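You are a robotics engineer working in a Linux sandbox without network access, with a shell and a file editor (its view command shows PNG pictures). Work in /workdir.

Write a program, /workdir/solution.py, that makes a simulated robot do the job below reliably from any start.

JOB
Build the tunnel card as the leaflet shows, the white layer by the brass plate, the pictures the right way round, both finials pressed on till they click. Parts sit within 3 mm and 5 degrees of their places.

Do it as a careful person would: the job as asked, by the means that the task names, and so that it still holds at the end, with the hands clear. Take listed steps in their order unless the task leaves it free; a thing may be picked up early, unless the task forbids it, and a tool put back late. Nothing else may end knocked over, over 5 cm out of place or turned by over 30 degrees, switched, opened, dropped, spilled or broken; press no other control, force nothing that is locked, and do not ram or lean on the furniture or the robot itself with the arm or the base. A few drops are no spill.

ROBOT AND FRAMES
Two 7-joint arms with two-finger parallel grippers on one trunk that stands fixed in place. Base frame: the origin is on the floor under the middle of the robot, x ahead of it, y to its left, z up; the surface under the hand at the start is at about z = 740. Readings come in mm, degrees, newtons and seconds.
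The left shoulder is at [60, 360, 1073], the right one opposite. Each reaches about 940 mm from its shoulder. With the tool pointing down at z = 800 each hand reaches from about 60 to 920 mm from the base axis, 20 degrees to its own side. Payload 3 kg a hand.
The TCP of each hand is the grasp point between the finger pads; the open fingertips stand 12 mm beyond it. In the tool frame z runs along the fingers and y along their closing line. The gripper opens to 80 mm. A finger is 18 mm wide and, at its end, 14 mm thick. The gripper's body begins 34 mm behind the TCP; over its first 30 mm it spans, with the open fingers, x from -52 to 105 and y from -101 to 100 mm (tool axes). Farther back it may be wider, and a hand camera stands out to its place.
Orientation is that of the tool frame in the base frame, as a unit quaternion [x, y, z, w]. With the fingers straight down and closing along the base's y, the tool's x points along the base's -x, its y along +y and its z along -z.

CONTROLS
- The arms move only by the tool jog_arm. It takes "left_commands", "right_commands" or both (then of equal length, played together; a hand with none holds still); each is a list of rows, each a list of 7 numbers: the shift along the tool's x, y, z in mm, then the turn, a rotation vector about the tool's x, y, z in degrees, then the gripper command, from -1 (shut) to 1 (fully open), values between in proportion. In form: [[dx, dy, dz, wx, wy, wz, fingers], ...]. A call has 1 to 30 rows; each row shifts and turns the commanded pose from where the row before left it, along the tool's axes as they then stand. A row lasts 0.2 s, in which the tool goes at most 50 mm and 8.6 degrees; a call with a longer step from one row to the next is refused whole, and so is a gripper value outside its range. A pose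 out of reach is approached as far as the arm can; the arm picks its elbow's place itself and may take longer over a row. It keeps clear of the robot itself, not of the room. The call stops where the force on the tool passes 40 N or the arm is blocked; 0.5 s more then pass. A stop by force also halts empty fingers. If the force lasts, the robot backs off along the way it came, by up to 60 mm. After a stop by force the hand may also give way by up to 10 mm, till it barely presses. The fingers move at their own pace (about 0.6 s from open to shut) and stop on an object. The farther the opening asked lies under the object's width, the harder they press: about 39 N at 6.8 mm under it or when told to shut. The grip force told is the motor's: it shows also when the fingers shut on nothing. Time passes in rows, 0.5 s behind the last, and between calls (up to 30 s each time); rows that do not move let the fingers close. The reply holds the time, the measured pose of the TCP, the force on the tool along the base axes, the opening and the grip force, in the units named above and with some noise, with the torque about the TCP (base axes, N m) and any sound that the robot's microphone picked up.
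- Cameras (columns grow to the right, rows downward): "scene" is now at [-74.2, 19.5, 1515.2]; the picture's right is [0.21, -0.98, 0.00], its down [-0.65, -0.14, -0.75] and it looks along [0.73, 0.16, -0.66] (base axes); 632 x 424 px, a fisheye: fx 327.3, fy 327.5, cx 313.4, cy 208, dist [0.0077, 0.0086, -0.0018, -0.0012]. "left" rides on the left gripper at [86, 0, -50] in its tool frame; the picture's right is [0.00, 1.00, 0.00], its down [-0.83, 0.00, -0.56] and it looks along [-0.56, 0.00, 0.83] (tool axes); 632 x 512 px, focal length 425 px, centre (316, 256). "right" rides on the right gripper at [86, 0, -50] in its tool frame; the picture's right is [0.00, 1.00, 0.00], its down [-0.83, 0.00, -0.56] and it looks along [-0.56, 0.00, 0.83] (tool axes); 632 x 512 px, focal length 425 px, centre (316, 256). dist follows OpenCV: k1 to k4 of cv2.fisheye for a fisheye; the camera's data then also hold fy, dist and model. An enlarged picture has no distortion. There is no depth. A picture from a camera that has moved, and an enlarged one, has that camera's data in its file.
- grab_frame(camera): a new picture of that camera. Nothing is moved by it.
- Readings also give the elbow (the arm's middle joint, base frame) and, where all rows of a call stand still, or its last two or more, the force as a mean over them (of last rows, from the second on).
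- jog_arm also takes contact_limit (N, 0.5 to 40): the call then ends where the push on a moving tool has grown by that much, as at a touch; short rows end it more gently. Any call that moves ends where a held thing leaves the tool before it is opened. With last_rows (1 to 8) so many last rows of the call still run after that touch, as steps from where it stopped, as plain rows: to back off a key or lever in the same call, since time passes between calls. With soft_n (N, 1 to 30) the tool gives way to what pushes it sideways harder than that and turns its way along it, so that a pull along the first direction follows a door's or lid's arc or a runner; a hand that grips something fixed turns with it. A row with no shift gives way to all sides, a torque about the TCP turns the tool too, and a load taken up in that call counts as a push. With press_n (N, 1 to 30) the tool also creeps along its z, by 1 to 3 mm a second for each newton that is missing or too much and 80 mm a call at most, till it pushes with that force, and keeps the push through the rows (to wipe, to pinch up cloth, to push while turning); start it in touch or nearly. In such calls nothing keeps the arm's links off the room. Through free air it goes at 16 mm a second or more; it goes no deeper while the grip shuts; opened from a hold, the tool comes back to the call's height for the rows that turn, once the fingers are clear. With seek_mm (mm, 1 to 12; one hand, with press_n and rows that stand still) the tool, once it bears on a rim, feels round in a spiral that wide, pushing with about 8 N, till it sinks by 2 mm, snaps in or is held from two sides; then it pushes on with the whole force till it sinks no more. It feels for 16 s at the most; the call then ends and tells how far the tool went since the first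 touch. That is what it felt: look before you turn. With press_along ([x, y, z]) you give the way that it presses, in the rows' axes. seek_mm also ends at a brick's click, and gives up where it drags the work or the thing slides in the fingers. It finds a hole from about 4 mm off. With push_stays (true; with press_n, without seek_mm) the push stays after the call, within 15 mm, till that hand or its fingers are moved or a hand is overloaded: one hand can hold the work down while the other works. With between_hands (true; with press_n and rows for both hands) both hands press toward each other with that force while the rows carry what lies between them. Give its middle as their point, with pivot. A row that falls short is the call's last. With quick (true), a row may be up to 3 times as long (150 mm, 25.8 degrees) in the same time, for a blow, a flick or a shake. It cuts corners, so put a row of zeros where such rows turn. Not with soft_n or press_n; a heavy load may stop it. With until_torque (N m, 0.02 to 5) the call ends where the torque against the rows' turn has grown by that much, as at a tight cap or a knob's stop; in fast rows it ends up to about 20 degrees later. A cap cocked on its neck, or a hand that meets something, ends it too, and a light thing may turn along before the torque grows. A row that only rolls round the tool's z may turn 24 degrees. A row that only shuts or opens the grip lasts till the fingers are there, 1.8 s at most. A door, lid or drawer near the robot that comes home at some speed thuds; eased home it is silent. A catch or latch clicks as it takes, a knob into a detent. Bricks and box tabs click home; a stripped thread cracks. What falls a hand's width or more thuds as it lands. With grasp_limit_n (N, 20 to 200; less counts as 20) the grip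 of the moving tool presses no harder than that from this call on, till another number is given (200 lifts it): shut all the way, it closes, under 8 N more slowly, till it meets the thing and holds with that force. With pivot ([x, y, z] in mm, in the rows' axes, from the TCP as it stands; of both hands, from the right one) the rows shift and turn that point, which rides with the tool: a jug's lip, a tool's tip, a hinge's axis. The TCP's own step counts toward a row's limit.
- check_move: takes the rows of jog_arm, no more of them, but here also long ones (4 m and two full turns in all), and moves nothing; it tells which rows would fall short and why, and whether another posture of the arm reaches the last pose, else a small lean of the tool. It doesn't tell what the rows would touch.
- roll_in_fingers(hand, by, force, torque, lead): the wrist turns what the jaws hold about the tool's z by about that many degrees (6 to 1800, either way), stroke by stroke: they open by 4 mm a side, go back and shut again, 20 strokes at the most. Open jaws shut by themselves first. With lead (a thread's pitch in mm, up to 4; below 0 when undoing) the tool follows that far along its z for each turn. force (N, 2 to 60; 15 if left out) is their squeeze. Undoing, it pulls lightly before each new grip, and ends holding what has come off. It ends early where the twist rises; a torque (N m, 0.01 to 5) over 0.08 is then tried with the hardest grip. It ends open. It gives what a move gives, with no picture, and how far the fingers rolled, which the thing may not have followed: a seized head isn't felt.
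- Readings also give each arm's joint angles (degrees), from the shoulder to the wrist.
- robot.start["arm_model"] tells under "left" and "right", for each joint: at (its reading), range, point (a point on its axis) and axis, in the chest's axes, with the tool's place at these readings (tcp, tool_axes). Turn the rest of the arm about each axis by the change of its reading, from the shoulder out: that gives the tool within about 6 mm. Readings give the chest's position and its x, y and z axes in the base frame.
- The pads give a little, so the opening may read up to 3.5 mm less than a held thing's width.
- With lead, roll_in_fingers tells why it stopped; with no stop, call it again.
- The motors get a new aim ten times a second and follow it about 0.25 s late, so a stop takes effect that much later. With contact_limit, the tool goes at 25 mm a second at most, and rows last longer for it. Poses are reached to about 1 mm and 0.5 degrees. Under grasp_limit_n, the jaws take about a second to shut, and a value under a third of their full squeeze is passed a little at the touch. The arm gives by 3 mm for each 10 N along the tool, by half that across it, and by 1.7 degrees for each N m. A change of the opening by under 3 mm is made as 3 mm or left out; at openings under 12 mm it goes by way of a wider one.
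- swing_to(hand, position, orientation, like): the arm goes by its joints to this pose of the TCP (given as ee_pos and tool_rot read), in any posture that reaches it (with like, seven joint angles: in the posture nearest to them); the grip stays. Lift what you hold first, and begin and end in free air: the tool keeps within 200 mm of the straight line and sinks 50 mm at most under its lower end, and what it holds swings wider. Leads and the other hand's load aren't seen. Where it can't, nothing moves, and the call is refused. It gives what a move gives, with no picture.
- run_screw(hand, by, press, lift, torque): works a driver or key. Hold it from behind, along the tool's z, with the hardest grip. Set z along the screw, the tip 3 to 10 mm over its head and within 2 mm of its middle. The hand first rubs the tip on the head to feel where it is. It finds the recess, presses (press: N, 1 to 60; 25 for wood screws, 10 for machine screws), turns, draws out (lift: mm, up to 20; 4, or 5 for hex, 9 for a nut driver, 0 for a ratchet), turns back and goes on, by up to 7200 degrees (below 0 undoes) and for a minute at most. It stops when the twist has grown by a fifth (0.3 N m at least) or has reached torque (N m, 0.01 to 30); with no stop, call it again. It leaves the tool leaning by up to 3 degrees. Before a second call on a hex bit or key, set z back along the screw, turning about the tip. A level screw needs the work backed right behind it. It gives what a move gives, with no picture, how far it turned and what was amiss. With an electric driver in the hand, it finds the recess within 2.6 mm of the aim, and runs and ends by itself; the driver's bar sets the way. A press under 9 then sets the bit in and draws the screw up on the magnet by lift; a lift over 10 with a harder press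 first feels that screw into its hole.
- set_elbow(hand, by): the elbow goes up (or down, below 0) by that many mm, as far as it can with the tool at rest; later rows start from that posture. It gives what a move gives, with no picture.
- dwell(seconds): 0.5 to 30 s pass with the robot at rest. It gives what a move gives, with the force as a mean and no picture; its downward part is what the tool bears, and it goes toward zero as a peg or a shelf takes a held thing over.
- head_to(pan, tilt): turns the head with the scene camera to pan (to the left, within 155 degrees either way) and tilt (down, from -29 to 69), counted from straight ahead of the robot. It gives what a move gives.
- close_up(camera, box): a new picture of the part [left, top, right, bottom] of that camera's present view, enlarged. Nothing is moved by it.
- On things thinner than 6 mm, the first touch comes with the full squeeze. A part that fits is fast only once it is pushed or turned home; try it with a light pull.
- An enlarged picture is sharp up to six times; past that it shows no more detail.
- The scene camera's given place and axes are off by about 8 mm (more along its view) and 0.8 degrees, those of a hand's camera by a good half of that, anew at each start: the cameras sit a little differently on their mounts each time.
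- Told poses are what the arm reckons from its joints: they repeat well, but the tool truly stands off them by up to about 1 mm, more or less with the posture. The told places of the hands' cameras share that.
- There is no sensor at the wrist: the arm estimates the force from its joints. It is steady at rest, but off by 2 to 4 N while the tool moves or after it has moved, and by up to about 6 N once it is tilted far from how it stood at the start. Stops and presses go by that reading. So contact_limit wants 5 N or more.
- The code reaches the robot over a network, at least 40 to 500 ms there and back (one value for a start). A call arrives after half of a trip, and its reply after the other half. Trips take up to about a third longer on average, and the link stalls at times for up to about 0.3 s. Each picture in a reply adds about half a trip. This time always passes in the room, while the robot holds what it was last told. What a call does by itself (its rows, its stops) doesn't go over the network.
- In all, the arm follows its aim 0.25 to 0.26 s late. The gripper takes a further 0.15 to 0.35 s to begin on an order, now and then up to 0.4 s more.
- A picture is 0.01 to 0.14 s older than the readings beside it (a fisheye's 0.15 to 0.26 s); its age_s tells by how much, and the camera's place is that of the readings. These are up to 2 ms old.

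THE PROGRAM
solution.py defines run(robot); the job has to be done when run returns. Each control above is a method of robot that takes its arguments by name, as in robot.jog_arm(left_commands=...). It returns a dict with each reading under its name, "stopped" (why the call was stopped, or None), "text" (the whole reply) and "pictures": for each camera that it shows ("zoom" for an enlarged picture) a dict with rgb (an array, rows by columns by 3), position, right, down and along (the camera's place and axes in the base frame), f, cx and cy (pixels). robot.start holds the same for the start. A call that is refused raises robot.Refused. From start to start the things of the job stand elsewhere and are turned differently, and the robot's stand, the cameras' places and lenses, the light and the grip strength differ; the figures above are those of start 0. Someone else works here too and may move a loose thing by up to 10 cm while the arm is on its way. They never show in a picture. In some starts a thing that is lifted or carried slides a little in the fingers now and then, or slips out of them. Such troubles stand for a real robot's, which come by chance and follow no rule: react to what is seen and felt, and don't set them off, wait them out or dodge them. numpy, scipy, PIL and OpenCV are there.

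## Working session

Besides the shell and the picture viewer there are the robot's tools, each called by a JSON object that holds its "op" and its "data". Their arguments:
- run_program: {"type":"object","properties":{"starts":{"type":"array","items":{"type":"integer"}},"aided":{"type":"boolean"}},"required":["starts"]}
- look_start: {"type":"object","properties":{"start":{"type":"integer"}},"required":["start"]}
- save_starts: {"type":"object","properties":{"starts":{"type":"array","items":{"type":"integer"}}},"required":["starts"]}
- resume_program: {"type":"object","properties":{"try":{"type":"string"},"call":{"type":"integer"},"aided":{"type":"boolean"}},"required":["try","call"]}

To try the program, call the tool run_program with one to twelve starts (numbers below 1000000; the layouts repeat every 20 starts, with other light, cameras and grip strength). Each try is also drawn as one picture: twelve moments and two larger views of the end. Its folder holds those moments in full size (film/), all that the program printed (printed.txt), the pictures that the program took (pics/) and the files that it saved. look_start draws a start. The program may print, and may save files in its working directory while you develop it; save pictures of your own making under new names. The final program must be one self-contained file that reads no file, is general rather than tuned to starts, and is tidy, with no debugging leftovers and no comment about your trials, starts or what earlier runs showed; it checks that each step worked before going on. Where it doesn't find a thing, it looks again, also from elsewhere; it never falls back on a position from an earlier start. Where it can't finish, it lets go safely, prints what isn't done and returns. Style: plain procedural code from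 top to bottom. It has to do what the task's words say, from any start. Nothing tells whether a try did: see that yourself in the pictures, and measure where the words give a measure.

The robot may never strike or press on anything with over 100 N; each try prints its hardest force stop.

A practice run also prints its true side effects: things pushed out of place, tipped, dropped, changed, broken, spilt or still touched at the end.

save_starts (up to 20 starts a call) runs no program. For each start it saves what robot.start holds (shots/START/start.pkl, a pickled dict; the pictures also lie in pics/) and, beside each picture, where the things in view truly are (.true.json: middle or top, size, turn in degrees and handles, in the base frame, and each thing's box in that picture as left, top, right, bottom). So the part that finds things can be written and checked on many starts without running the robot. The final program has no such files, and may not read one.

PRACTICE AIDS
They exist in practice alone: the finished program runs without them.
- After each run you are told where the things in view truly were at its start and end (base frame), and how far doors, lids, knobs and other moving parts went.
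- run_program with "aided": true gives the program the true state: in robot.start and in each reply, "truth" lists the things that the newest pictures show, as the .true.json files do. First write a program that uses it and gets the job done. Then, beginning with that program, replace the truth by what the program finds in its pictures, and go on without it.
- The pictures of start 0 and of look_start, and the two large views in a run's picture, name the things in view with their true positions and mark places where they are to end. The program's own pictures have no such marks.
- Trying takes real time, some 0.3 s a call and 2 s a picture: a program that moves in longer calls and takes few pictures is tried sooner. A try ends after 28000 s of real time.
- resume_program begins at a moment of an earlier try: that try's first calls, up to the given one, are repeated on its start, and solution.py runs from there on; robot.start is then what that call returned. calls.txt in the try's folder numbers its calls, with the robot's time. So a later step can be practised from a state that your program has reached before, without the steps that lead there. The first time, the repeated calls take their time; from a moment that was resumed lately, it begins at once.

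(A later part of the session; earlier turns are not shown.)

```bash
cd /workdir; cat src/a_base.py src/b_arm.py
```

```text
"""Builds the tunnel card: two sides, six layers, the top bar and two finials on the plinth.

Lengths are in mm and angles in degrees. A pose is a 4 x 4 matrix in the base frame.
Each part is found by its colour and outline, and measured by fitting its edges to pictures.
"""
import collections
import functools
import itertools
import math
import types

import cv2
import numpy as np
from numpy.linalg import inv, norm
from scipy.ndimage import gaussian_filter1d, maximum_filter1d
from scipy.optimize import least_squares
from scipy.spatial.transform import Rotation

TABLE = 740.0
CLEAR = TABLE + 150  # whatever travels stays above this height
SIGN = {'left': 1, 'right': -1}
OTHER = {'left': 'right', 'right': 'left'}
S = types.SimpleNamespace()  # all that is known of the robot and the parts


class Setback(Exception):
    """A step went wrong; the part has to be looked for and taken anew."""


# ---------------------------------------------------------------- poses

def frame(place=(0, 0, 0), turn=(0, 0, 0)):
    pose = np.eye(4)
    pose[:3, :3] = Rotation.from_rotvec(turn, degrees=True).as_matrix()
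    pose[:3, 3] = place
    return pose


def twist(six):
    return frame(six[:3], six[3:])


def untwist(pose):
    return np.r_[pose[:3, 3], Rotation.from_matrix(pose[:3, :3]).as_rotvec(degrees=True)]


def apply(pose, points):
    return np.asarray(points, float) @ pose[:3, :3].T + pose[:3, 3]


def raised(pose, by):
    return frame((0, 0, by)) @ pose


def down(place, yaw=0, pitch=0):
    """A tool pose with the fingers down; a positive pitch lowers the camera's side."""
    return frame(place, (0, 0, yaw)) @ frame(turn=(0, 180 - pitch, 0))


def heading(vector):
    return math.degrees(math.atan2(vector[1], vector[0]))


def tilt(pose):
    return math.degrees(math.acos(np.clip(pose[2, 2], -1, 1)))


def slant(pose):
    """How far a tool points off straight down."""
    return 180 - tilt(pose)


def wrap(angle):
    return (angle + 180) % 360 - 180


# ---------------------------------------------------------------- shapes
# A shape has straight edges, boxes (x0, x1, y0, y1, z0, z1) that fill it, and round posts
# (x, y, outline of (radius, z) from the top down). Each part's origin is the middle of its top.

def shape(edges, boxes, posts=()):
    return {'edges': np.array(edges, float).reshape(-1, 2, 3), 'boxes': np.array(boxes, float), 'posts': list(posts)}


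def loop(points):
    return [(points[i - 1], points[i]) for i in range(len(points))]


def circle(u, v, radius, n):
    return [(u + radius * math.cos(a), v + radius * math.sin(a)) for a in np.arange(n) * 2 * math.pi / n]


def rectangle(x0, x1, y0, y1, z):
    return loop([(x0, y0, z), (x1, y0, z), (x1, y1, z), (x0, y1, z)])


def box_edges(x0, x1, y0, y1, z0, z1):
    uprights = [((x, y, z0), (x, y, z1)) for x in (x0, x1) for y in (y0, y1)]
    return rectangle(x0, x1, y0, y1, z0) + rectangle(x0, x1, y0, y1, z1) + uprights


def prism(near, far):
    return loop(near) + loop(far) + list(zip(near, far))


def plinth_shape():
    body = (-73, 73, -52, 52, -18, 0)
    slots = rectangle(56.7, 66.7, -30.3, 30.3, 0) + rectangle(-66.7, -56.7, -30.3, 30.3, 0)
    return shape(box_edges(*body) + slots, [body])


def side_shape():
    """The grooves open toward +x."""
    wall, tenon = (-5.5, 0.6, -46, 46, -88, 0), (-4.7, 4.7, -30, 30, -97.5, -88)
    edges, boxes = box_edges(*wall) + box_edges(*tenon), [wall, tenon]
    for rib in range(-42, 43, 14):
        y0, y1 = max(rib - 5.3, -46), min(rib + 5.3, 46)
        t0, t1 = max(rib - 3.1, -46), min(rib + 3.1, 46)
        boxes.append((0.6, 5.5, y0, y1, -88, -3.7))
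        edges += [((5.5, t0, 0), (5.5, t1, 0)), ((5.5, y0, -88), (5.5, y1, -88))]
        for y, t in ((y0, t0), (y1, t1)):
            edges += [((0.6, t, 0), (5.5, t, 0)), ((5.5, t, 0), (5.5, y, -3.7)), ((5.5, y, -3.7), (5.5, y, -88))]
    pin = (-2.5, 0, [(1.5, 14), (2.5, 12), (2.5, 0)])
    return shape(edges, boxes + [(-4.2, -0.8, -1.7, 1.7, 0, 12)], [pin])


def layer_shape(skyline):
    """Seen from the front (-y), x runs to the right; the skyline is the window's lower rim."""
    rims = [[(-60, 0), (-60, -81), (-57, -84), (57, -84), (60, -81), (60, 0)]]
    boxes = [(-60, 60, -1.5, 1.5, -81, 0)]
    if skyline:
        rims.append([(50, -12.7), (-50, -12.7)] + skyline)
        boxes = [(-60, 60, -1.5, 1.5, -13, 0), (-60, -50, -1.5, 1.5, -81, 0), (50, 60, -1.5, 1.5, -81, 0)]
        boxes += [(a[0], b[0], -1.5, 1.5, -81, min(a[1], b[1])) for a, b in zip(skyline, skyline[1:])]
    edges = []
    for rim in rims:
        edges += prism([(x, -1.5, z) for x, z in rim], [(x, 1.5, z) for x, z in rim])
    for figure, y in itertools.product(() if skyline else (SUN, CLOUD), (-1.5, 1.5)):
        edges += loop([(x, y, z) for x, z in figure])
    return shape(edges, boxes + [(-57, 57, -1.5, 1.5, -84, -81)])


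def bar_shape():
    half = [(-73, -44), (-55, -44), (-55, -10), (55, -10), (55, -44), (73, -44)]
    rim = half + [(-x, -y) for x, y in half]
    edges = prism([(x, y, 0) for x, y in rim], [(x, y, -6) for x, y in rim])
    for x, z in itertools.product((-64, 64), (0, -6)):
        edges += loop([(*point, z) for point in circle(x, 0, 3.3, 10)])
    return shape(edges, [(-73, 73, -10, 10, -6, 0), (-73, -55, -44, 44, -6, 0), (55, 73, -44, 44, -6, 0)])


def hand_boxes(width):
    """The fingers, the gripper's body, the camera and the wrist, in the tool frame."""
    w = width / 2
    return np.array([(-10.5, 10.5, w, w + 14, -8, 13), (-10.5, 10.5, -w - 14, -w, -8, 13),
                     (-12, 12, w, w + 26, -34, -8), (-12, 12, -w - 26, -w, -34, -8),
                     (-24, 24, -102, 102, -110, -34), (-52, -24, -16, 16, -75, -34), (60, 100, -22, 22, -90, -46),
                     (-45, 45, -45, 45, -250, -110)])


def corners(boxes):
    return np.array([c for b in boxes for c in itertools.product(b[0:2], b[2:4], b[4:6])])


SKYLINES = {  # in the order of building, from the back groove to the front one
    'yellow layer': [],
    'purple layer': [(-50, -49.4), (8, -49.4), (18, -40.6), (28, -38.4), (31, -19.5), (35, -15.5), (39, -19.5),
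                     (42, -38.4), (50, -37.4)],
    'red layer': [(-50, -58.6), (-42, -58.6), (-40, -48.4), (-22, -17.4), (-8, -47.4), (-6, -58.6), (50, -58.6)],
    'blue layer': [(-50, -63.4), (-36, -56.4), (-31, -64.4), (-12, -57.4), (-7, -65.4), (14, -55.4), (19, -64.4),
                   (40, -54.4), (50, -62.4)],
    'green layer': [(-50, -53.3), (-44, -68.3), (-39, -59.3), (-33, -70.3), (20, -72.3), (32, -68.3), (37, -57.3),
                    (42, -67.3), (50, -46.5)],
    'white layer': [(-50, -74), (50, -74)],
}
SUN = circle(-2.4, -34.2, 15, 16)
CLOUD = [(-45.7, -22.2), (-28.4, -17.7), (-15.5, -22.3), (-17, -26.6), (-29.1, -22.2), (-45, -25.4)]
FINIAL = shape(loop([(*point, -15) for point in circle(0, 0, 3.75, 10)]), [(-5.6, 5.6, -5.6, 5.6, -15, -1.5)],
               [(0, 0, [(6.6, -1.5), (8.05, -4.2), (8.05, -15)])])
SHAPES = {'plinth': plinth_shape(), 'first side': side_shape(), 'second side': side_shape(),
          **{name: layer_shape(skyline) for name, skyline in SKYLINES.items()},
          'top bar': bar_shape(), 'first finial': FINIAL, 'second finial': FINIAL}
# Where each part belongs, in the plinth's frame; the brass plate is on the plinth's -y face.
PLACES = {'plinth': frame(), 'first side': frame((-61.6, 0, 88)), 'second side': frame((61.6, 0, 88), (0, 0, 180)),
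          **{name: frame((0, 35 - 14 * i, 84)) for i, name in enumerate(SKYLINES)},
          'top bar': frame((0, 0, 94)), 'first finial': frame((-64, 0, 109)), 'second finial': frame((64, 0, 109))}

STANDS_ON = {'plinth': 2, 'side': 11, 'layer': 9, 'bar': 17.5, 'finial': 5}  # a laid-out part's foot over the table
HOLDERS = {  # the boxes of the stand or rest that lie round a laid-out part, in its frame
    'layer': np.array([(-68, 68, -21, 21, -93, -84), (-54, -42, -9, 9, -84, -70), (42, 54, -9, 9, -84, -70)]),
    'side': np.array([(-13, 13, -52, 52, -100, -88)]),
    'bar': np.array([(-84, 84, -47, 203, -23, -14), (-73, -55, -40, 40, -14, -6), (55, 73, -40, 40, -14, -6)])}


def kind(name):
    return name.split()[-1]


def centre(name):
    return (extent(name).min(0) + extent(name).max(0)) / 2


def apart(name, a, b):
    """How far the part's centre lies apart in two poses."""
    return norm(apply(a, centre(name)) - apply(b, centre(name)))


def skin(name, n, inside=False):
    """Points strewn over the part's faces, or through it."""
    rng, boxes = np.random.default_rng(0), SHAPES[name]['boxes']
    size = boxes[:, 1::2] - boxes[:, 0::2]
    which = rng.choice(len(boxes), n, p=size.prod(1) / size.prod(1).sum())
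    along = rng.uniform(0.15, 0.85, (n, 3))
    if not inside:
        along[np.arange(n), rng.integers(3, size=n)] = rng.integers(2, size=n)
    return boxes[which, 0::2] + size[which] * along


def halo(name, n):
    """Points just beside a flat part, in its plane."""
    boxes, size = SHAPES[name]['boxes'], np.ptp(extent(name), axis=0)
    points = centre(name) + np.random.default_rng(0).uniform(-0.5, 0.5, (20 * n, 3)) * (size + 24) * (size > size.min())
    gap = norm(np.maximum(0, np.maximum(boxes[:, 0::2] - points[:, None], points[:, None] - boxes[:, 1::2])), axis=2).min(1)
    return points[abs(gap - size.min() / 2 - 5) < 2][:n]


def extent(name):
    return corners(SHAPES[name]['boxes'])


def outline(names):
    return np.vstack([apply(S.pose[name], extent(name)) for name in names])


def solids(skip=()):
    """The poses and boxes of all parts whose place is known."""
    return [(pose, SHAPES[name]['boxes']) for name, pose in S.pose.items() if name not in skip]


def within(points, solids, margin):
    """Which of the points lie within the margin of the solids."""
    hit = np.zeros(len(points), bool)
    for place, boxes in solids:
        low, high, p = boxes[:, 0::2] - margin, boxes[:, 1::2] + margin, apply(inv(place), points)
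        near = ((p > low.min(0)) & (p < high.max(0))).all(1)
        hit[near] |= ((p[near, None] > low) & (p[near, None] < high)).all(2).any(1)
    return hit


# ---------------------------------------------------------------- the arms

WRIST = (0, 0, -207)  # in the tool frame


def tool(hand):
    pose = frame(S.reply[hand + '_ee_pos'])
    pose[:3, :3] = Rotation.from_quat(S.reply[hand + '_tool_rot']).as_matrix()
    return pose


def width(hand):
    return S.reply[hand + '_width']


def shoulder(hand):
    return np.add(S.robot.start['chest position'], S.robot.start['arm_model'][hand]['point'][0])


def arm_state(hand, pose):
    """The reach that the arm has to spare at this tool pose, the angle of its last joint, and how its wrist is wrung."""
    x, y, z = apply(inv(pose), shoulder(hand))
    spare = 719 - math.hypot(math.hypot(x, y) - 88, z + 207)
    elbow = apply(inv(pose), (shoulder(hand) + apply(pose, WRIST)) / 2 + (0, 0, 75 + 0.7 * spare))
    wrung = abs(wrap(heading(elbow) - heading((x, y)))) + max(0, 110 - norm(elbow[:2]))
    return spare, wrap(SIGN[hand] * heading(elbow) + 45) - 45, wrung


def strain(hand, pose):
    """0 for an easy tool pose; it grows toward the trunk, the end of the arm's reach and that of the wrist's range."""
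    spare, roll, wrung = arm_state(hand, pose)
    cramped = max(0, 250 - norm(apply(pose, WRIST)[:2])) + max(0, spare - 430) + max(0, wrung - 60)
    return max(0, 30 - spare) ** 2 / 60 + 100 * (spare < 3) + max(0, abs(roll + 45) - 150) / 5 + cramped / 4


def jog(hand, rows, **options):
    """Plays the rows; returns why they stopped short, or None."""
    for i in range(0, len(rows), 30):
        commands = [[*map(float, row), S.grip[hand]] for row in rows[i:i + 30]]
        S.reply = S.robot.jog_arm(**{hand + '_commands': commands}, **options)
        S.clicked |= 'snap' in S.reply['text']
        if S.held[hand]:
            S.pose[S.held[hand]] = tool(hand) @ S.hold[hand]
        if S.reply['stopped']:
            return S.reply['stopped']
    return None


def follow(hand, poses, step=40, **options):
    """Moves the tool through the poses in straight lines."""
    rows, now = [], tool(hand)
    for pose in poses:
        d = untwist(inv(now) @ pose)
        n = math.ceil(max(norm(d[:3]) / step, norm(d[3:]) / 8))
        rows += [np.r_[Rotation.from_rotvec(-d[3:] * i / n, degrees=True).apply(d[:3]), d[3:]] / n for i in range(n)]
        now = pose
    return jog(hand, rows + [np.zeros(6)], **options)


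def move(hand, poses, step=40, **options):
    """Like follow, for a way that ought to be free."""
    why = follow(hand, poses, step, **options)
    if why:
        raise Setback(f'the {hand} arm stopped: {why}')


def feel_toward(hand, goal, step):
    """Goes slowly toward the goal till the hand touches something; returns how far it stopped short."""
    follow(hand, [goal], step, contact_limit=8)
    return norm(goal[:3, 3] - tool(hand)[:3, 3])


def fingers(hand, opening):
    S.grip[hand] = opening / 40 - 1
    jog(hand, np.zeros((4, 6)))


def above_all(hand, pose):
    """The pose, raised till the hand and its load clear everything on the table."""
    points = corners(hand_boxes(width(hand)))
    if S.held[hand]:
        points = np.vstack([points, apply(S.hold[hand], extent(S.held[hand]))])
    return raised(pose, max(0, CLEAR - apply(pose, points)[:, 2].min()))


def cross_over(hand, goal):
    """Goes up, across and down to the goal, turning the way round that the wrist allows."""
    S.parked[hand], start = False, tool(hand)
    turn = Rotation.from_matrix(goal[:3, :3] @ start[:3, :3].T)
    spin = wrap(2 * heading(turn.as_quat()[[3, 2]]))
    lean = (Rotation.from_euler('z', -spin, degrees=True) * turn).as_rotvec(degrees=True)
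    if abs(spin) > 25:
        wanted = SIGN[hand] * (arm_state(hand, goal)[1] - S.reply[hand + '_joint angles'][6])
        spin += 360 * round((wanted - spin) / 360)
    shift = goal[:3, 3] - start[:3, 3]
    n = math.ceil(max(norm(shift) / 36, math.hypot(spin, norm(lean)) / 7.5, 1))
    poses = []
    for s in np.linspace(0, 1, n + 1):
        pose = frame(turn=(0, 0, spin * s)) @ frame(turn=lean * s) @ start
        pose[:3, 3] = start[:3, 3] + shift * s
        poses.append(above_all(hand, pose))
    move(hand, poses + [goal])


def park(hand):
    """Takes the hand out to its own side and gives the arm its plain posture back."""
    if S.parked[hand]:
        return
    home = down((520, SIGN[hand] * 500, TABLE + 300))
    cross_over(hand, home)
    if abs(S.reply[hand + '_joint angles'][2]) > 25:
        S.reply = S.robot.swing_to(hand=hand, position=home[:3, 3].tolist(), orientation=[0, 1, 0, 0],
                                   like=[-17, -5, 0, 130, 0, 55, -17])
    S.parked[hand] = True


def travel(hand, goal):
    """Goes to the goal with the other hand out of the way; tells whether it got there.

    An arm that is contorted, or falls short, starts anew from its plain posture.
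    """
    park(OTHER[hand])
    joints = S.reply[hand + '_joint angles']
    for anew in (abs(joints[0]) > 85 or abs(joints[2]) > 75, True):
        if anew:
            park(hand)
        cross_over(hand, goal)
        if norm(untwist(inv(goal) @ tool(hand))) < 5:
            return True
    return False


def arm_gap(hand, pose):
    """How far the arm would, at this tool pose, be from the other arm as that now stands."""
    def links(pose, elbow):
        wrist = apply(pose, WRIST)
        return np.vstack([np.linspace(pose[:3, 3], wrist, 3), np.linspace(wrist, elbow, 4)])
    own = links(pose, (shoulder(hand) + pose[:3, 3]) / 2 + (-100, 0, 300))
    return norm(own[:, None] - links(tool(OTHER[hand]), S.reply[OTHER[hand] + '_elbow']), axis=2).min()


@functools.cache
def hand_points(opening):
    """Points that fill the hand."""
    axes = [[np.linspace(b[i], b[i + 1], 2 + int((b[i + 1] - b[i]) / (7 if b[5] > -100 else 15))) for i in (0, 2, 4)]
            for b in hand_boxes(opening)]
    return np.vstack([np.stack(np.meshgrid(*a), -1).reshape(-1, 3) for a in axes])


def clash(pose, opening, solids, margin=3):
    """How much of the hand would, at this tool pose, lie under the table or within the margin of the solids."""
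    points = apply(pose, hand_points(opening))
    return int((within(points, solids, margin) | (points[:, 2] < TABLE - 2)).sum())
```

```bash
cd /workdir; cat src/c_see.py
```

```text
# ---------------------------------------------------------------- pictures and edge fits

MOUNT = frame((86, 0, -50), (0, -34.2, 0)) @ frame(turn=(0, 0, 90))  # a hand's camera in the tool frame


def eye_pose(target, distance, yaw, elevation):
    """The tool pose whose camera faces the target, looking along that yaw and so steeply down."""
    pose = down((0, 0, 0), yaw, 55.8 - elevation)
    eye = pose @ MOUNT
    pose[:3, 3] = target - distance * eye[:3, 2] - eye[:3, 3]
    return pose


def view_from(hand, pose):
    """The data of the hand's camera at this tool pose, and the hands that may stand in its way."""
    hands = [(pose, hand_boxes(width(hand))[:5]), (tool(OTHER[hand]), hand_boxes(width(OTHER[hand])))]
    return {'hand': hand, 'eye': pose @ MOUNT @ S.mount_error[hand], 'f': 425, 'centre': np.array([316, 256]),
            'size': np.array([632, 512]), 'hands': hands}


def picture(hand, points=None):
    """A view from the hand's camera, enlarged on the points if there are any."""
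    view = view_from(hand, tool(hand))
    if points is None:
        shot = S.robot.grab_frame(camera=hand)['pictures'][hand]
    else:
        uv = np.clip(pixels(view, points), 0, view['size'])
        least = max(1 / 6, 85 / norm(points - view['eye'][:3, 3], axis=1).min())
        half = view['centre'] * min(1, max(least, *(np.ptp(uv, axis=0) * 1.1 + 30) / view['size']))
        middle = np.clip((uv.min(0) + uv.max(0)) / 2, half, view['size'] - half)
        box = np.rint(np.r_[middle - half, middle + half]).astype(int).tolist()
        shot = S.robot.close_up(camera=hand, box=box)['pictures']['zoom']
    told = frame(shot['position'])
    told[:3, :3] = Rotation.from_matrix(np.column_stack([shot['right'], shot['down'], shot['along']])).as_matrix()
    return {**view, 'told': told, 'eye': told @ S.mount_error[hand], 'f': shot['f'],
            'centre': np.array([shot['cx'], shot['cy']]), 'size': np.array(shot['rgb'].shape[1::-1]),
            'image': cv2.GaussianBlur(shot['rgb'].astype(np.float32), (0, 0), 0.7)}


def viewpoint(hand, names, distance, wish):
    """The tool pose that suits the arm, shows most of the parts, and meets the wish (a cost of yaw and elevation)."""
    points = np.vstack([apply(S.pose[name], skin(name, 20)) for name in names])
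    target, options = (points.min(0) + points.max(0)) / 2, []
    outward = heading(target - shoulder(hand))
    for turn, elevation, far in itertools.product(range(-105, 106, 15), (30, 42, 54, 66), (0, 60)):
        wanted = eye_pose(target, distance + far, outward + turn, elevation)
        pose = above_all(hand, wanted)
        beyond = apply(pose, corners(hand_boxes(80)))[:, 0].max() - S.back
        cost = strain(hand, pose) + wish(outward + turn, elevation) + abs(turn) / 100 + far / 60 + S.rng.random() * S.setbacks
        cost += (pose[2, 3] - wanted[2, 3]) / 20 + max(0, beyond) / 3 + max(0, 250 - arm_gap(hand, pose)) / 3
        options.append((cost + 10 * (1 - in_sight(view_from(hand, pose), points, solids(skip=names)).mean()), pose))
    return min(options, key=lambda option: option[0])[1]


def look_round(hand, names, distance, count, enlarged=True):
    """Views of the parts from so many different sides."""
    if S.held[OTHER[hand]] not in names:
        park(OTHER[hand])
    views = []

    def wish(yaw, elevation):
        return abs(elevation - 54) / 20 + sum(max(0, 55 - abs(wrap(yaw - heading(view['eye'][:, 2])))) / 8 for view in views)

    for _ in range(count):
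        cross_over(hand, viewpoint(hand, names, distance, wish))
        views.append(picture(hand, outline(names) if enlarged else None))
    return views


def pixels(view, points):
    d = apply(inv(view['eye']), points)
    return view['centre'] + view['f'] * d[..., :2] / np.maximum(d[..., 2:], 1)


def sample(image, uv):
    """The image's values at these pixel places; uv has three axes."""
    uv = (uv - 0.5).astype(np.float32)
    return cv2.remap(image, uv[..., 0], uv[..., 1], cv2.INTER_LINEAR, borderMode=cv2.BORDER_REPLICATE)


def in_sight(view, points, blockers):
    """Which of the points lie in the picture with nothing in front of them."""
    uv = pixels(view, points)
    seen = ((uv > 3) & (uv < view['size'] - 3)).all(1)
    for pose, boxes in blockers + view['hands']:
        eye = apply(inv(pose), view['eye'][:3, 3])
        rays = apply(inv(pose), points[seen])[:, None] - eye + 1e-9
        t0, t1 = (boxes[:, 0::2] + 0.05 - eye) / rays, (boxes[:, 1::2] - 0.05 - eye) / rays
        enter, leave = np.minimum(t0, t1).max(2), np.maximum(t0, t1).min(2)
        seen[seen] = ~((enter < leave) & (enter < 1) & (leave > 0)).any(1)
    return seen


def post_edges(post, eye):
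    """The outline and the rims of a round post, as they show from the eye."""
    x, y, outline = post
    facing = math.atan2(eye[1] - y, eye[0] - x)
    angles = facing + np.linspace(-0.5, 1.5, 17) * math.pi
    rings = [np.column_stack([x + r * np.cos(angles), y + r * np.sin(angles), np.full(17, z)]) for r, z in outline]
    edges = [(a[i], b[i]) for a, b in zip(rings, rings[1:]) for i in (0, 8)]
    for ring, whole in ((rings[0], eye[2] > outline[0][1]), (rings[-1], eye[2] < outline[-1][1])):
        edges += list(zip(ring[:16 if whole else 8], ring[1:]))
    return np.array(edges)


def visible_pieces(view, poses, blockers):
    """The parts' edges that show in the view, cut into short pieces (base frame)."""
    edges = []
    for name, pose in poses.items():
        eye = apply(inv(pose), view['eye'][:3, 3])
        edges += [apply(pose, e) for e in (SHAPES[name]['edges'], *(post_edges(p, eye) for p in SHAPES[name]['posts']))]
    edges = np.vstack(edges)
    uv, length = pixels(view, edges), norm(edges[:, 1] - edges[:, 0], axis=1)
    counts = np.ceil(np.minimum(norm(uv[:, 1] - uv[:, 0], axis=1) / 28, length / 1.5)).astype(int)
    which = np.repeat(np.arange(len(edges)), counts)
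    number = np.arange(len(which)) - np.repeat(np.cumsum(counts) - counts, counts)
    along = (number[:, None] + (0.1, 0.9)) / counts[which, None]
    pieces = edges[which, :1] + (edges[which, 1:] - edges[which, :1]) * along[..., None]
    uv = pixels(view, pieces)
    own = [(pose, SHAPES[name]['boxes']) for name, pose in poses.items()]
    seen = in_sight(view, pieces.reshape(-1, 3), own + blockers).reshape(-1, 2).all(1)
    return pieces[seen & (norm(uv[:, 1] - uv[:, 0], axis=1) > 1.5)]


def edge_profiles(view, pieces, offsets):
    """For each piece: its middle and normal in the picture, and how strong an edge is at each offset across it."""
    ends = pixels(view, pieces)
    run = ends[:, 1] - ends[:, 0]
    normals = run[:, ::-1] * (-1, 1) / (norm(run, axis=1, keepdims=True) + 1e-9)
    across = normals[:, None] * np.pad(offsets, 2, 'reflect', reflect_type='odd')[:, None]
    colours = sum(sample(view['image'], (ends[:, 0] + run * t)[:, None] + across) for t in np.linspace(0, 1, 7)) / 7
    contrast = norm(colours[:, 4:] - colours[:, :-4], axis=2) / ((colours[:, 4:] + colours[:, :-4]).mean(2) / 2 + 25)
    return ends.mean(1), normals, contrast


def nearest_edges(view, pieces, reach):
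    """For each piece: the nearest edge point in the picture, the normal, and a weight that is 0 if there is none."""
    offsets = np.arange(-reach, reach + 0.1, 0.5)
    middles, normals, c = edge_profiles(view, pieces, offsets)
    peak = (c[:, 1:-1] >= c[:, :-2]) & (c[:, 1:-1] > c[:, 2:]) & (c[:, 1:-1] > 0.035)
    weights = peak * c[:, 1:-1] / (c[:, 1:-1] + 0.15)
    i, k = np.arange(len(c)), (weights * np.exp(-2 * (offsets[1:-1] / reach) ** 2)).argmax(1)
    left, top, right = c[i, k], c[i, k + 1], c[i, k + 2]
    offset = offsets[k + 1] + np.clip(0.25 * (left - right) / np.minimum(left - 2 * top + right, -1e-6), -0.5, 0.5)
    return middles + normals * offset[:, None], normals, weights[i, k]


def best_change(x, step, slopes, strength, offsets):
    """Random search, ever finer, for the change of x that lays most pieces on edges."""
    rng, best = np.random.default_rng(0), np.zeros((1, 6))
    pitch = offsets[1] - offsets[0]
    spread = norm(slopes, axis=1).mean() / pitch
    while True:
        size = max(1, int(step * spread / 4))
        blurred = gaussian_filter1d(maximum_filter1d(strength, size, axis=1), size / 2, axis=1)
        tries = np.vstack([best, best[rng.integers(len(best), size=3000)] + step * rng.normal(size=(3000, 6))])
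        k = np.clip(np.rint((tries @ slopes.T - offsets[0]) / pitch).astype(int), 0, len(offsets) - 1)
        score = blurred[np.arange(len(slopes)), k].mean(1) - 0.002 * ((x + tries) ** 2).sum(1)
        best = tries[np.argsort(-score)[:40]]
        if step * spread < 1.2:
            return best[0]
        step *= 0.6


def fit(views, poses, sigma, about):
    """Moves the parts together till their edges match the views.

    sigma tells how far they may be off along and round the axes of the frame `about`.
    Returns the motion and the share of their edges that the pictures then bear out.
    """
    blockers, x = solids(skip=poses), np.zeros(6)

    def motion(x):
        return about @ twist(x * sigma) @ inv(about)

    def sighting(view, reach):
        pieces = visible_pieces(view, {name: motion(x) @ pose for name, pose in poses.items()}, blockers)
        if len(pieces) < 6:
            return None
        points, normals, weights = nearest_edges(view, pieces, reach)
        middles = pixels(view, pieces).mean(1)
        nudged = [pixels(view, apply(motion(x + 0.01 * d) @ inv(motion(x)), pieces)).mean(1) for d in np.eye(6)]
        return view, pieces, ((np.array(nudged) - middles) * normals).sum(2).T / 0.01, ((points - middles) * normals).sum(1), weights

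    for step, reach in ((1.3, 3), (0.6, 3), (0.3, 3), (0, 6), (0, 3), (0, 3)):
        seen = [s for s in (sighting(view, reach) for view in views) if s]
        if not seen:
            return np.eye(4), 0.0
        slopes, gaps, weights = (np.concatenate([s[i] for s in seen]) for i in (2, 3, 4))
        if step:
            offsets = np.arange(-120, 121) * max(0.5, step * norm(slopes, axis=1).mean() / 50)
            contrast = np.vstack([edge_profiles(view, pieces, offsets)[2] for view, pieces, *_ in seen])
            x = x + best_change(x, step, slopes, contrast / (contrast + 0.15), offsets)
            continue
        for _ in range(4):
            trust = weights / (1 + (4 * gaps / reach) ** 2) * min(1, 40 * len(seen) / len(gaps))
            change = np.linalg.solve(slopes.T * trust @ slopes + np.eye(6), slopes.T * trust @ gaps - x)
            x, gaps = x + change, gaps - slopes @ change
    return motion(x), float(np.mean((weights > 0) & (np.abs(gaps) < 1.5)))


def measure(views, names, sigma, about=None, least=0.6):
    """Corrects the poses of these parts by the views; tells whether they show them there."""
    poses = {name: S.pose[name] for name in names}
    motion, share = fit(views, poses, sigma, poses[names[0]] if about is None else about)
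    if share < least:
        return False
    S.pose.update({name: motion @ pose for name, pose in poses.items()})
    return True
```

```bash
cd /workdir; cat src/d_find.py
```

```text
# ---------------------------------------------------------------- searching for a part

# Colours against the table's, as logarithms (brightness, red over green, green over blue): mean and spread.
COLOURS = {'plinth': ((-0.35, 0.04, -0.18), (0.35, 0.09, 0.13)), 'bar': ((-0.38, 0.06, -0.16), (0.3, 0.08, 0.12)),
           'side': ((-0.42, 0.09, 0.02), (0.45, 0.09, 0.16)), 'finial': ((-0.55, -0.52, -1.3), (0.6, 0.2, 0.33)),
           'yellow': ((-0.6, -0.05, 1.4), (0.6, 0.35, 0.65)), 'purple': ((-0.6, 0.22, -1.05), (0.6, 0.2, 0.35)),
           'red': ((-0.85, 1, 0.05), (0.7, 0.37, 0.35)), 'blue': ((-0.8, -0.65, -1.15), (0.7, 0.35, 0.4)),
           'green': ((-0.8, -0.85, 0.4), (0.7, 0.35, 0.35)), 'white': ((0.2, -0.22, -0.42), (0.45, 0.11, 0.16)),
           'table': ((0, 0, 0), (0.3, 0.08, 0.13))}
BENCH = np.array([(300, -520, TABLE), (930, 460, TABLE + 130)])  # the room in which parts are looked for


def table_colour(views):
    logs = np.log(np.vstack([view['image'][::4, ::4].reshape(-1, 3) for view in views]) + 8)
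    warmth = logs[:, 0] - logs[:, 2]
    return np.median(logs[warmth >= np.median(warmth)], axis=0)


def likeness(view, name):
    """For each pixel, how well it has the part's colour."""
    logs = np.log(view['image'] + 8) - S.table_colour[view['hand']]
    tint = np.dstack([logs.mean(2), logs[..., 0] - logs[..., 1], logs[..., 1] - logs[..., 2]])
    mean, spread = COLOURS.get(kind(name)) or COLOURS[name.split()[0]]
    return np.exp(-0.5 * (((tint - mean) / spread) ** 2).sum(2)).astype(np.float32)


def edge_maps(view):
    """How clear an edge each pixel shows, for eight directions; the edges of known parts are left out."""
    gx, gy = (cv2.Sobel(view['image'], -1, *order) / 4 for order in ((1, 0), (0, 1)))
    level = view['image'].mean(2) + 25
    unknown = np.ones(level.shape, np.uint8)
    if S.pose:
        for a, b in pixels(view, visible_pieces(view, S.pose, [])).astype(int):
            cv2.line(unknown, a, b, 0, 4)
    maps = []
    for angle in np.arange(8) * math.pi / 8:
        c, s = math.cos(angle), math.sin(angle)
        contrast = (norm(gy * c - gx * s, axis=2) - 0.7 * norm(gx * c + gy * s, axis=2)) / level
        maps.append(np.clip((contrast - 0.04) / 0.12, 0, 1) * unknown)
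    return np.dstack(maps).astype(np.float32)


def novelty(view, earlier):
    """For each pixel, 1 where it shows something that an earlier view from the same place did not, else a little."""
    grid = np.dstack(np.meshgrid(*map(np.arange, view['size']))) + 0.5
    points = apply(view['eye'], 450 * np.dstack([(grid - view['centre']) / view['f'], np.ones(grid.shape[:2])]))
    now, then = np.log(view['image'] + 20), np.log(sample(earlier['image'], pixels(earlier, points)) + 20)
    now -= np.median(now - then, axis=(0, 1))
    excess = np.maximum(now - cv2.dilate(then, np.ones((5, 5))), cv2.erode(then, np.ones((5, 5))) - now).max(2)
    return 0.2 + 0.8 * cv2.dilate(np.float32(cv2.blur(excess, (3, 3)) > 0.08), np.ones((11, 11)))


def depth_map(view):
    """For each pixel, how far off the nearest known part or hand is."""
    depth = np.full(view['size'][::-1], 9999, np.float32)
    for pose, boxes in solids() + view['hands']:
        for box in boxes:
            points = apply(pose, corners([box]))
            distances = apply(inv(view['eye']), points)[:, 2]
            if distances.min() > 10:
                covered = cv2.fillConvexPoly(np.zeros(depth.shape, np.uint8), cv2.convexHull(pixels(view, points).astype(np.int32)), 1)
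                depth[(covered > 0) & (depth > distances.mean())] = distances.mean()
    return depth


def probes(name):
    """For each octant that an eye may be in, the ends of pieces of the part's edges that it sees."""
    pieces = []
    for signs in itertools.product((-1, 1), repeat=3):
        along = -np.array(signs) / math.sqrt(3)
        eye = frame(centre(name) - 400 * along, Rotation.align_vectors([along], [(0, 0, 1)])[0].as_rotvec(degrees=True))
        seen = visible_pieces({'eye': eye, 'f': 1400, 'centre': 400, 'size': 800, 'hands': []}, {name: np.eye(4)}, [])
        pieces.append(seen[np.linspace(0, len(seen) - 1, 56).astype(int)].reshape(-1, 3))
    return np.array(pieces) - centre(name)


def look_up(view, image, turns, places, points):
    """The sum and count of the image's values under the points of many trial poses.

    If the image has channels, the points go in pairs, and each pair is looked up in the channel of its direction.
    """
    eye = inv(view['eye']).astype(np.float32)
    d = points.astype(np.float32) @ (eye[:3, :3] @ turns.astype(np.float32)).transpose(0, 2, 1)
    d += apply(eye, places).astype(np.float32)[:, None]
    uv = d[..., :2] * (np.float32(view['f']) / np.maximum(d[..., 2:], 1)) + view['centre'].astype(np.float32)
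    channel = 0
    if image.ndim == 3:
        run, uv, d = uv[:, 1::2] - uv[:, 0::2], (uv[:, 1::2] + uv[:, 0::2]) / 2, d[:, 0::2]
        channel = np.rint(np.arctan2(run[..., 1], run[..., 0]) * (8 / math.pi)).astype(int) % 8
    u, v = uv[..., 0].astype(int), uv[..., 1].astype(int)
    shown = (u > 0) & (v > 0) & (u < image.shape[1]) & (v < image.shape[0])
    u, v = u * shown, v * shown
    shown &= d[..., 2] < view['depth'][v, u] + 10
    return (np.atleast_3d(image)[v, u, channel] * shown).sum(1), shown.sum(1)


def mean_over(readings, least):
    """The mean of what look_up read in several views, counting at least so many points."""
    total, count = np.sum(readings, axis=0)
    return total / np.maximum(count, least)


def guesses(name, views, anyhow, hints):
    """Poses in which the part might be, best first: standing as it was laid out, or lying anyhow.

    Many trial poses are strewn over the bench, most where its colour shows and near the hints.
    Those that lie best on its colour and on edges are varied, in ever smaller steps.
    """
    views = [{**view, 'depth': depth_map(view)} for view in views]
    inside, outside, pieces = skin(name, 32) - centre(name), halo(name, 24) - centre(name), probes(name)
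    box = extent(name) - centre(name)
    box = corners([np.column_stack([box.min(0), box.max(0)]).ravel()])
    radius, enough = norm(box[0]), min(2, len(views))
    colours = [likeness(view, name) for view in views]
    colours = [c * (1 - 0.8 * cv2.blur(c, (int(radius) + 20,) * 2)) * view.get('new', 1) for view, c in zip(views, colours)]
    edges = [edge_maps(view) * np.atleast_3d(np.float32(view.get('new', 1))) for view in views]

    def colour_score(turns, places, points, blur):
        return mean_over([look_up(view, cv2.GaussianBlur(c, (0, 0), blur), turns, places, points)
                          for view, c in zip(views, colours)], len(points) * enough)

    def edge_score(turns, places, reach):
        readings, disc = [], cv2.getStructuringElement(cv2.MORPH_ELLIPSE, (reach * 2 - 1,) * 2)
        for view, e in zip(views, edges):
            e = cv2.GaussianBlur(cv2.dilate(e, disc), (0, 0), reach / 2)
            e -= 0.7 * cv2.blur(e.mean(2), (25, 25))[..., None]
            octant = (np.einsum('nij,ni->nj', turns, view['eye'][:3, 3] - places) > 0) @ (4, 2, 1)
            readings.append(look_up(view, e, turns, places, pieces[octant]))
        return mean_over(readings, 56 * enough)

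    def settle(turns, places):
        """Lifts the trial poses out of the table; a standing part has its known height."""
        lowest = (turns[:, 2] @ box.T).min(1)
        places[:, 2] = np.maximum(places[:, 2], TABLE - lowest) if anyhow else TABLE + STANDS_ON[kind(name)] - lowest
        return places

    n, rng = 90000, S.rng
    places = rng.uniform(*BENCH, (n, 3))
    if not anyhow:
        places = settle(np.eye(3)[None], places)
    weight = colour_score(np.eye(3)[None].repeat(n, 0), places, np.zeros((1, 3)), radius / 4) ** 2 + 1e-9
    places = places[rng.choice(n, n, p=weight / weight.sum())] + rng.normal(size=(n, 3)) * radius / 8
    yaws, upright = rng.uniform(0, 360, n), np.zeros(n, bool)
    for i, hint in enumerate(hints):
        near = np.arange(i, n // 3, len(hints))
        places[near, :2] = apply(hint, centre(name))[:2] + rng.normal(size=(len(near), 2)) * rng.choice((20, 50), (len(near), 1))
        near = near[::1 + anyhow]
        yaws[near], upright[near] = rng.normal(heading(hint[:, 0]), 5, len(near)), True
    turns = Rotation.from_euler('z', yaws[:, None], degrees=True).as_matrix()
    if anyhow:
        square = Rotation.create_group('O').as_matrix()[rng.integers(24, size=n)]
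        askew = Rotation.from_rotvec(rng.normal(size=(n, 3)) * rng.choice((0, 0.15, 0.6), (n, 1))).as_matrix()
        turns = turns @ np.where(upright[:, None, None], np.eye(3), square) @ askew
        places[:, 2] -= 120 * (rng.random(n) < 0.4)
    places = settle(turns, places)
    best = np.argsort(-colour_score(turns, places, inside[:12], 4) - 0.1 * rng.random(n))[:n // 3]
    turns, places = turns[best], places[best]
    for reach in (8, 6, 5, 4, 3, 2, 2):
        if reach < 8:
            fresh = (np.arange(len(places) * 30) % 30 > 0)[:, None]
            change = rng.normal(size=(len(fresh), 6)) * fresh * reach * rng.uniform(0.3, 1.1, (len(fresh), 1))
            change[:, 3:] *= np.array((anyhow, anyhow, 1)) / max(radius, 30)
            turns = Rotation.from_rotvec(change[:, 3:]).as_matrix() @ turns.repeat(30, 0)
            places = settle(turns, places.repeat(30, 0) + change[:, :3])
        score = edge_score(turns, places, reach) + 0.9 * colour_score(turns, places, inside, reach / 2)
        order = np.argsort(0.7 * colour_score(turns, places, outside, reach / 2) - score)
        cells = np.rint(np.hstack([places / 12, turns[:, :, 2] * 2, turns[:, :, 0] * 2 * (radius > 20)]))[order]
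        order = order[np.sort(np.unique(cells, axis=0, return_index=True)[1])]
        regions = np.rint(places[order, :2] / (radius + 10)) @ (1, 1000)
        rank = np.array([np.sum(regions[:i] == region) for i, region in enumerate(regions[:3000])])
        best = order[np.sort(np.argsort(rank // (reach * 3), kind='stable')[:reach * 45])]
        turns, places = turns[best], places[best]
    found = []
    for turn, place in zip(turns, places):
        if all(norm(place - apply(other, centre(name))) > max(radius / 3, 14) for other in found):
            found.append(frame(place, Rotation.from_matrix(turn).as_rotvec(degrees=True)) @ frame(-centre(name)))
    return found


def patchiness(name, pose, views):
    """How far the edges along one of the part's axes are missing, as they are where wood grain mimics the others."""
    found, sought = np.full(3, 3.0), np.full(3, 3.0)
    for view in views:
        pieces = visible_pieces(view, {name: pose}, solids(skip=[name]))
        if len(pieces):
            points, _, weights = nearest_edges(view, pieces, 3)
            axes = abs((pieces[:, 1] - pieces[:, 0]) @ pose[:3, :3]).argmax(1)
            found += np.bincount(axes, (weights > 0) & (norm(points - pixels(view, pieces).mean(1), axis=1) < 2), 3)
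            sought += np.bincount(axes, minlength=3)
    return max(0, 0.5 - min(found / sought))


def doubt(name, pose, views):
    """What speaks against a pose.

    The part floats, or lies inside another; its colour is not there, or spreads round a finial as paint does.
    """
    points, others, on, beside = apply(pose, skin(name, 300)), solids(skip=[name]), [0.0], [0.0]
    floats = name not in S.held.values() and points[:, 2].min() > TABLE + 35 and not within(points, others, 12).any()
    overlap = within(apply(pose, skin(name, 300, inside=True)), others, 0).mean()
    against = 0.3 * floats + 2 * max(0, overlap - 0.15) + (patchiness(name, pose, views) if kind(name) in ('side', 'bar') else 0)
    for view in views:
        like = likeness(view, name)
        seen = in_sight(view, points, [(pose, SHAPES[name]['boxes']), *others])
        on += list(sample(like, pixels(view, points)[None])[0, seen])
        if kind(name) == 'finial' and seen.any():
            ring = apply(pose, centre(name)) + circle(0, 0, 14, 24) @ view['eye'][:3, :2].T
            beside += list(sample(like, pixels(view, ring)[None])[0, in_sight(view, ring, others)] > 0.03)
    return against + 2 * max(0, 0.27 - np.mean(on)) + max(0, np.mean(beside) - 0.1)


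def facing(name, pose, views):
    """From -1 to 1: how far a layer's colour follows its skyline rather than that of the layer turned round."""
    if len(SKYLINES.get(name, ())) < 3:
        return 0.0
    x, z = np.mgrid[-48:49, -72:-14].reshape(2, -1)
    own, mirrored = (np.interp(u, *np.transpose(SKYLINES[name])) for u in (x, -x))
    telling, found = (z < own - 0.5) & (z > mirrored + 0.5), []
    for view in views:
        eye = apply(inv(pose), view['eye'][:3, 3])
        y = np.full(len(x), -1.5 * np.sign(eye[1]) * np.sign(eye[2] + 60))
        pair = [apply(pose, np.column_stack([u, y, z])[telling]) for u in (x, -x)]
        seen = in_sight(view, pair[0], solids(skip=[name])) & in_sight(view, pair[1], solids(skip=[name]))
        solid, clear = (sample(likeness(view, name), pixels(view, points)[None])[0] > 0.03 for points in pair)
        found.append((abs(eye[1]) / norm(eye)) ** 2 * np.array([solid[seen].sum() - clear[seen].sum(), seen.sum() + 20]))
    return np.divide(*np.sum(found, axis=0))


def best_fit(name, guess, views, sigma, flips):
    """Fits the part near the guess, also turned end for end; returns the best pose and how well the views bear it out."""
    middle, options = frame(centre(name)), []
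    for flip in [(0, 0, 0), *flips]:
        pose = guess @ middle @ frame(turn=flip) @ inv(middle)
        motion, share = fit(views, {name: pose}, sigma, pose @ middle)
        as_laid_out = pose[2, 2] + pose[0, 1] * (kind(name) == 'layer')
        options.append((share + 0.02 * as_laid_out + 0.4 * facing(name, motion @ pose, views), motion @ pose, share))
    _, pose, share = max(options, key=lambda option: option[0])
    return pose, share - doubt(name, pose, views)


def ratings(name, pose, views, slack):
    """How well each view by itself bears the pose out, given so much slack."""
    sigma, against = np.multiply((1, 1, 1, 0.4, 0.4, 0.4), slack), doubt(name, pose, views)
    return [fit([view], {name: pose}, sigma, pose)[1] - against for view in views]


def candidates(name, views, anyhow, hints=()):
    """Poses of the part that the views bear out, each with its rating, best first."""
    sigma = (3, 3, 3, 3, 3, 3) if anyhow else (4, 4, 1, 1.5 * (kind(name) == 'layer'), 0, 4)
    flips = [(0, 0, 180)] * (kind(name) in ('side', 'layer')) + [(180, 0, 0), (0, 180, 0)] * anyhow
    if kind(name) == 'finial':
        sigma, flips = (2, 2, 3, 9 * anyhow, 9 * anyhow, 0), [(180, 0, 0)]
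    twins = [pose for other, pose in S.pose.items() if other != name and kind(other) == kind(name)]
    free = [pose for pose in guesses(name, views, anyhow, hints) if all(apart(name, pose, twin) > 10 for twin in twins)]
    rated = [best_fit(name, guess, views, sigma, flips) for guess in free[:8 if anyhow or kind(name) == 'finial' else 5]]
    return sorted([(pose, share - 0.02 * rank) for rank, (pose, share) in enumerate(rated)], key=lambda option: -option[1])


def survey(earlier=()):
    """Wide views of the bench by both hands: from fresh places, or from those of an earlier survey, to see what is new."""
    views, spots = [], ((540, 150, 0, 62), (720, 150, 0, 62), (700, 170, -45, 50), (620, -40, -70, 50))
    for (hand, spot), before in itertools.zip_longest(itertools.product(SIGN, spots), earlier):
        if S.held[hand]:
            continue
        x, y, yaw, elevation = spot + S.rng.uniform(-1, 1, 4) * (20, 30, 8, 4)
        fresh = eye_pose((x, SIGN[hand] * y, TABLE + 30), 450, SIGN[hand] * yaw, elevation)
        if S.grip[hand] < 1:
            fingers(hand, 80)
        travel(hand, before['hands'][0][0] if before else fresh)
        views.append(picture(hand))
        if before:
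            views[-1]['new'] = novelty(views[-1], before)
        S.table_colour[hand] = table_colour([view for view in views if view['hand'] == hand])
    S.overview = views
    return views


def nearer_hand(name):
    """The free hand whose shoulder is nearer to the part."""
    return min(SIGN, key=lambda hand: norm(S.pose[name][:3, 3] - shoulder(hand)) + 1000 * bool(S.held[hand]))


def close_fits(name, pose, views):
    """Fits of a loose part to close views, the likeliest first, each with its rating."""
    all_flips = [(0, 0, 180), (180, 0, 0), (0, 180, 0)]
    if kind(name) == 'finial':  # its outline tells little of its axis
        middle, back = frame(apply(pose, centre(name))), frame(-centre(name))
        lying = [middle @ frame(turn=(0, 0, yaw)) @ frame(turn=(0, 90, 0)) @ back for yaw in (0, 45, 90, 135)]
        starts = [(middle @ back, (4, 4, 4, 0, 0, 0))] + [(guess, (4, 4, 4, 15, 15, 0)) for guess in [pose, *lying]]
    elif tilt(pose) < 8:
        starts = [(pose, (4, 4, 2, 2, 1, 3)), (pose, (6, 6, 6, 4, 4, 4))]
    else:
        starts = [(pose, (3, 3, 3, 3, 3, 3)), (pose, (6, 6, 6, 5, 5, 5))]
    if apart(name, pose, goals(name)[0]) < 16:
        starts.insert(0, (goals(name)[0], (1, 1, 3, 0.5, 1, 0.5)))
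    flips = all_flips[1:2] if kind(name) == 'finial' else all_flips[:1 if tilt(pose) < 8 else 3]
    for guess, sigma in starts:
        found, rating = best_fit(name, guess, views, sigma, flips)
        yield found, max(rating, min(ratings(name, found, views, 0.7)))


def inspect(name):
    """Measures a loose part closely from two sides; tells whether it is there."""
    views, best = look_round(nearer_hand(name), [name], 250, 2), 0.76 if kind(name) == 'finial' or 'white' in name else 0.62
    found = False
    for pose, rating in close_fits(name, S.pose[name], views):
        if rating > best:
            S.pose[name], best, found = pose, rating, True
        if best > 0.8:
            break
    return found


def confirm(name, options):
    """Inspects the best few of these poses till the part is found in one."""
    tried = []
    for pose, rating in sorted(options, key=lambda option: -option[1]):
        if rating > 0.55 and len(tried) < 3 and all(norm(untwist(inv(pose) @ other)) > 12 for other in tried):
            tried.append(pose)
            S.pose[name] = pose
            if inspect(name):
                return True
            del S.pose[name]
    return False


def locate(name):
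    """Makes sure where a loose part is; if it is not where it was, searches the bench, then the likeliest spots from nearer."""
    if name in S.pose and len(S.tried) != 3 and inspect(name):
        return
    if name in S.pose:
        S.hints[name].append(S.pose.pop(name))
    hints = S.hints[name][-2:]
    S.searches += 1
    views = survey(S.first_survey if hints and S.searches % 2 else ())
    options = candidates(name, views, False, hints + kin(name)) + candidates(name, views, True, hints)
    if confirm(name, options):
        return
    for spot in [pose for pose, _ in sorted(options, key=lambda option: -option[1])[:1]] + hints[:1]:
        S.pose[name] = raised(spot, min(0, TABLE + 60 - apply(spot, centre(name))[2]))
        nearer = look_round(nearer_hand(name), [name], 300, 3, enlarged=False)
        if confirm(name, candidates(name, nearer, True, [S.pose.pop(name)])):
            return
    raise Setback(f'the {name} was not found')


def kin(name):
    """The poses of the other loose parts of the same kind; such parts are laid out side by side."""
    return [pose for other, pose in S.pose.items() if kind(other) == kind(name) and other not in [name, *S.built]]


def free_spot():
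    """A place within reach of both hands with bare table all round it."""
    known = outline([name for name in S.pose if name not in S.held.values()])
    known = np.vstack([known, *(apply(pose, corners(boxes)) for pose, boxes in S.holders)])
    spots = np.array([(x, y, TABLE) for x in range(420, 600, 20) for y in range(-200, 201, 25)])
    disc = np.array([(*point, 0) for radius in (20, 45, 70) for point in circle(0, 0, radius, 12)])
    points, bare = (spots[:, None] + disc).reshape(-1, 3), 0
    for view in S.overview:
        shown = sample(likeness(view, 'table'), pixels(view, points)[None])[0] > 0.2
        bare = np.maximum(bare, shown & in_sight(view, points, []))
    room = norm((spots[:, None] - known)[..., :2], axis=2).min(1)
    cost = 300 * (1 - bare.reshape(len(spots), -1).mean(1)) - np.minimum(room, 140) + norm(spots - (480, 0, TABLE), axis=1) / 5
    return spots[cost.argmin()]
```

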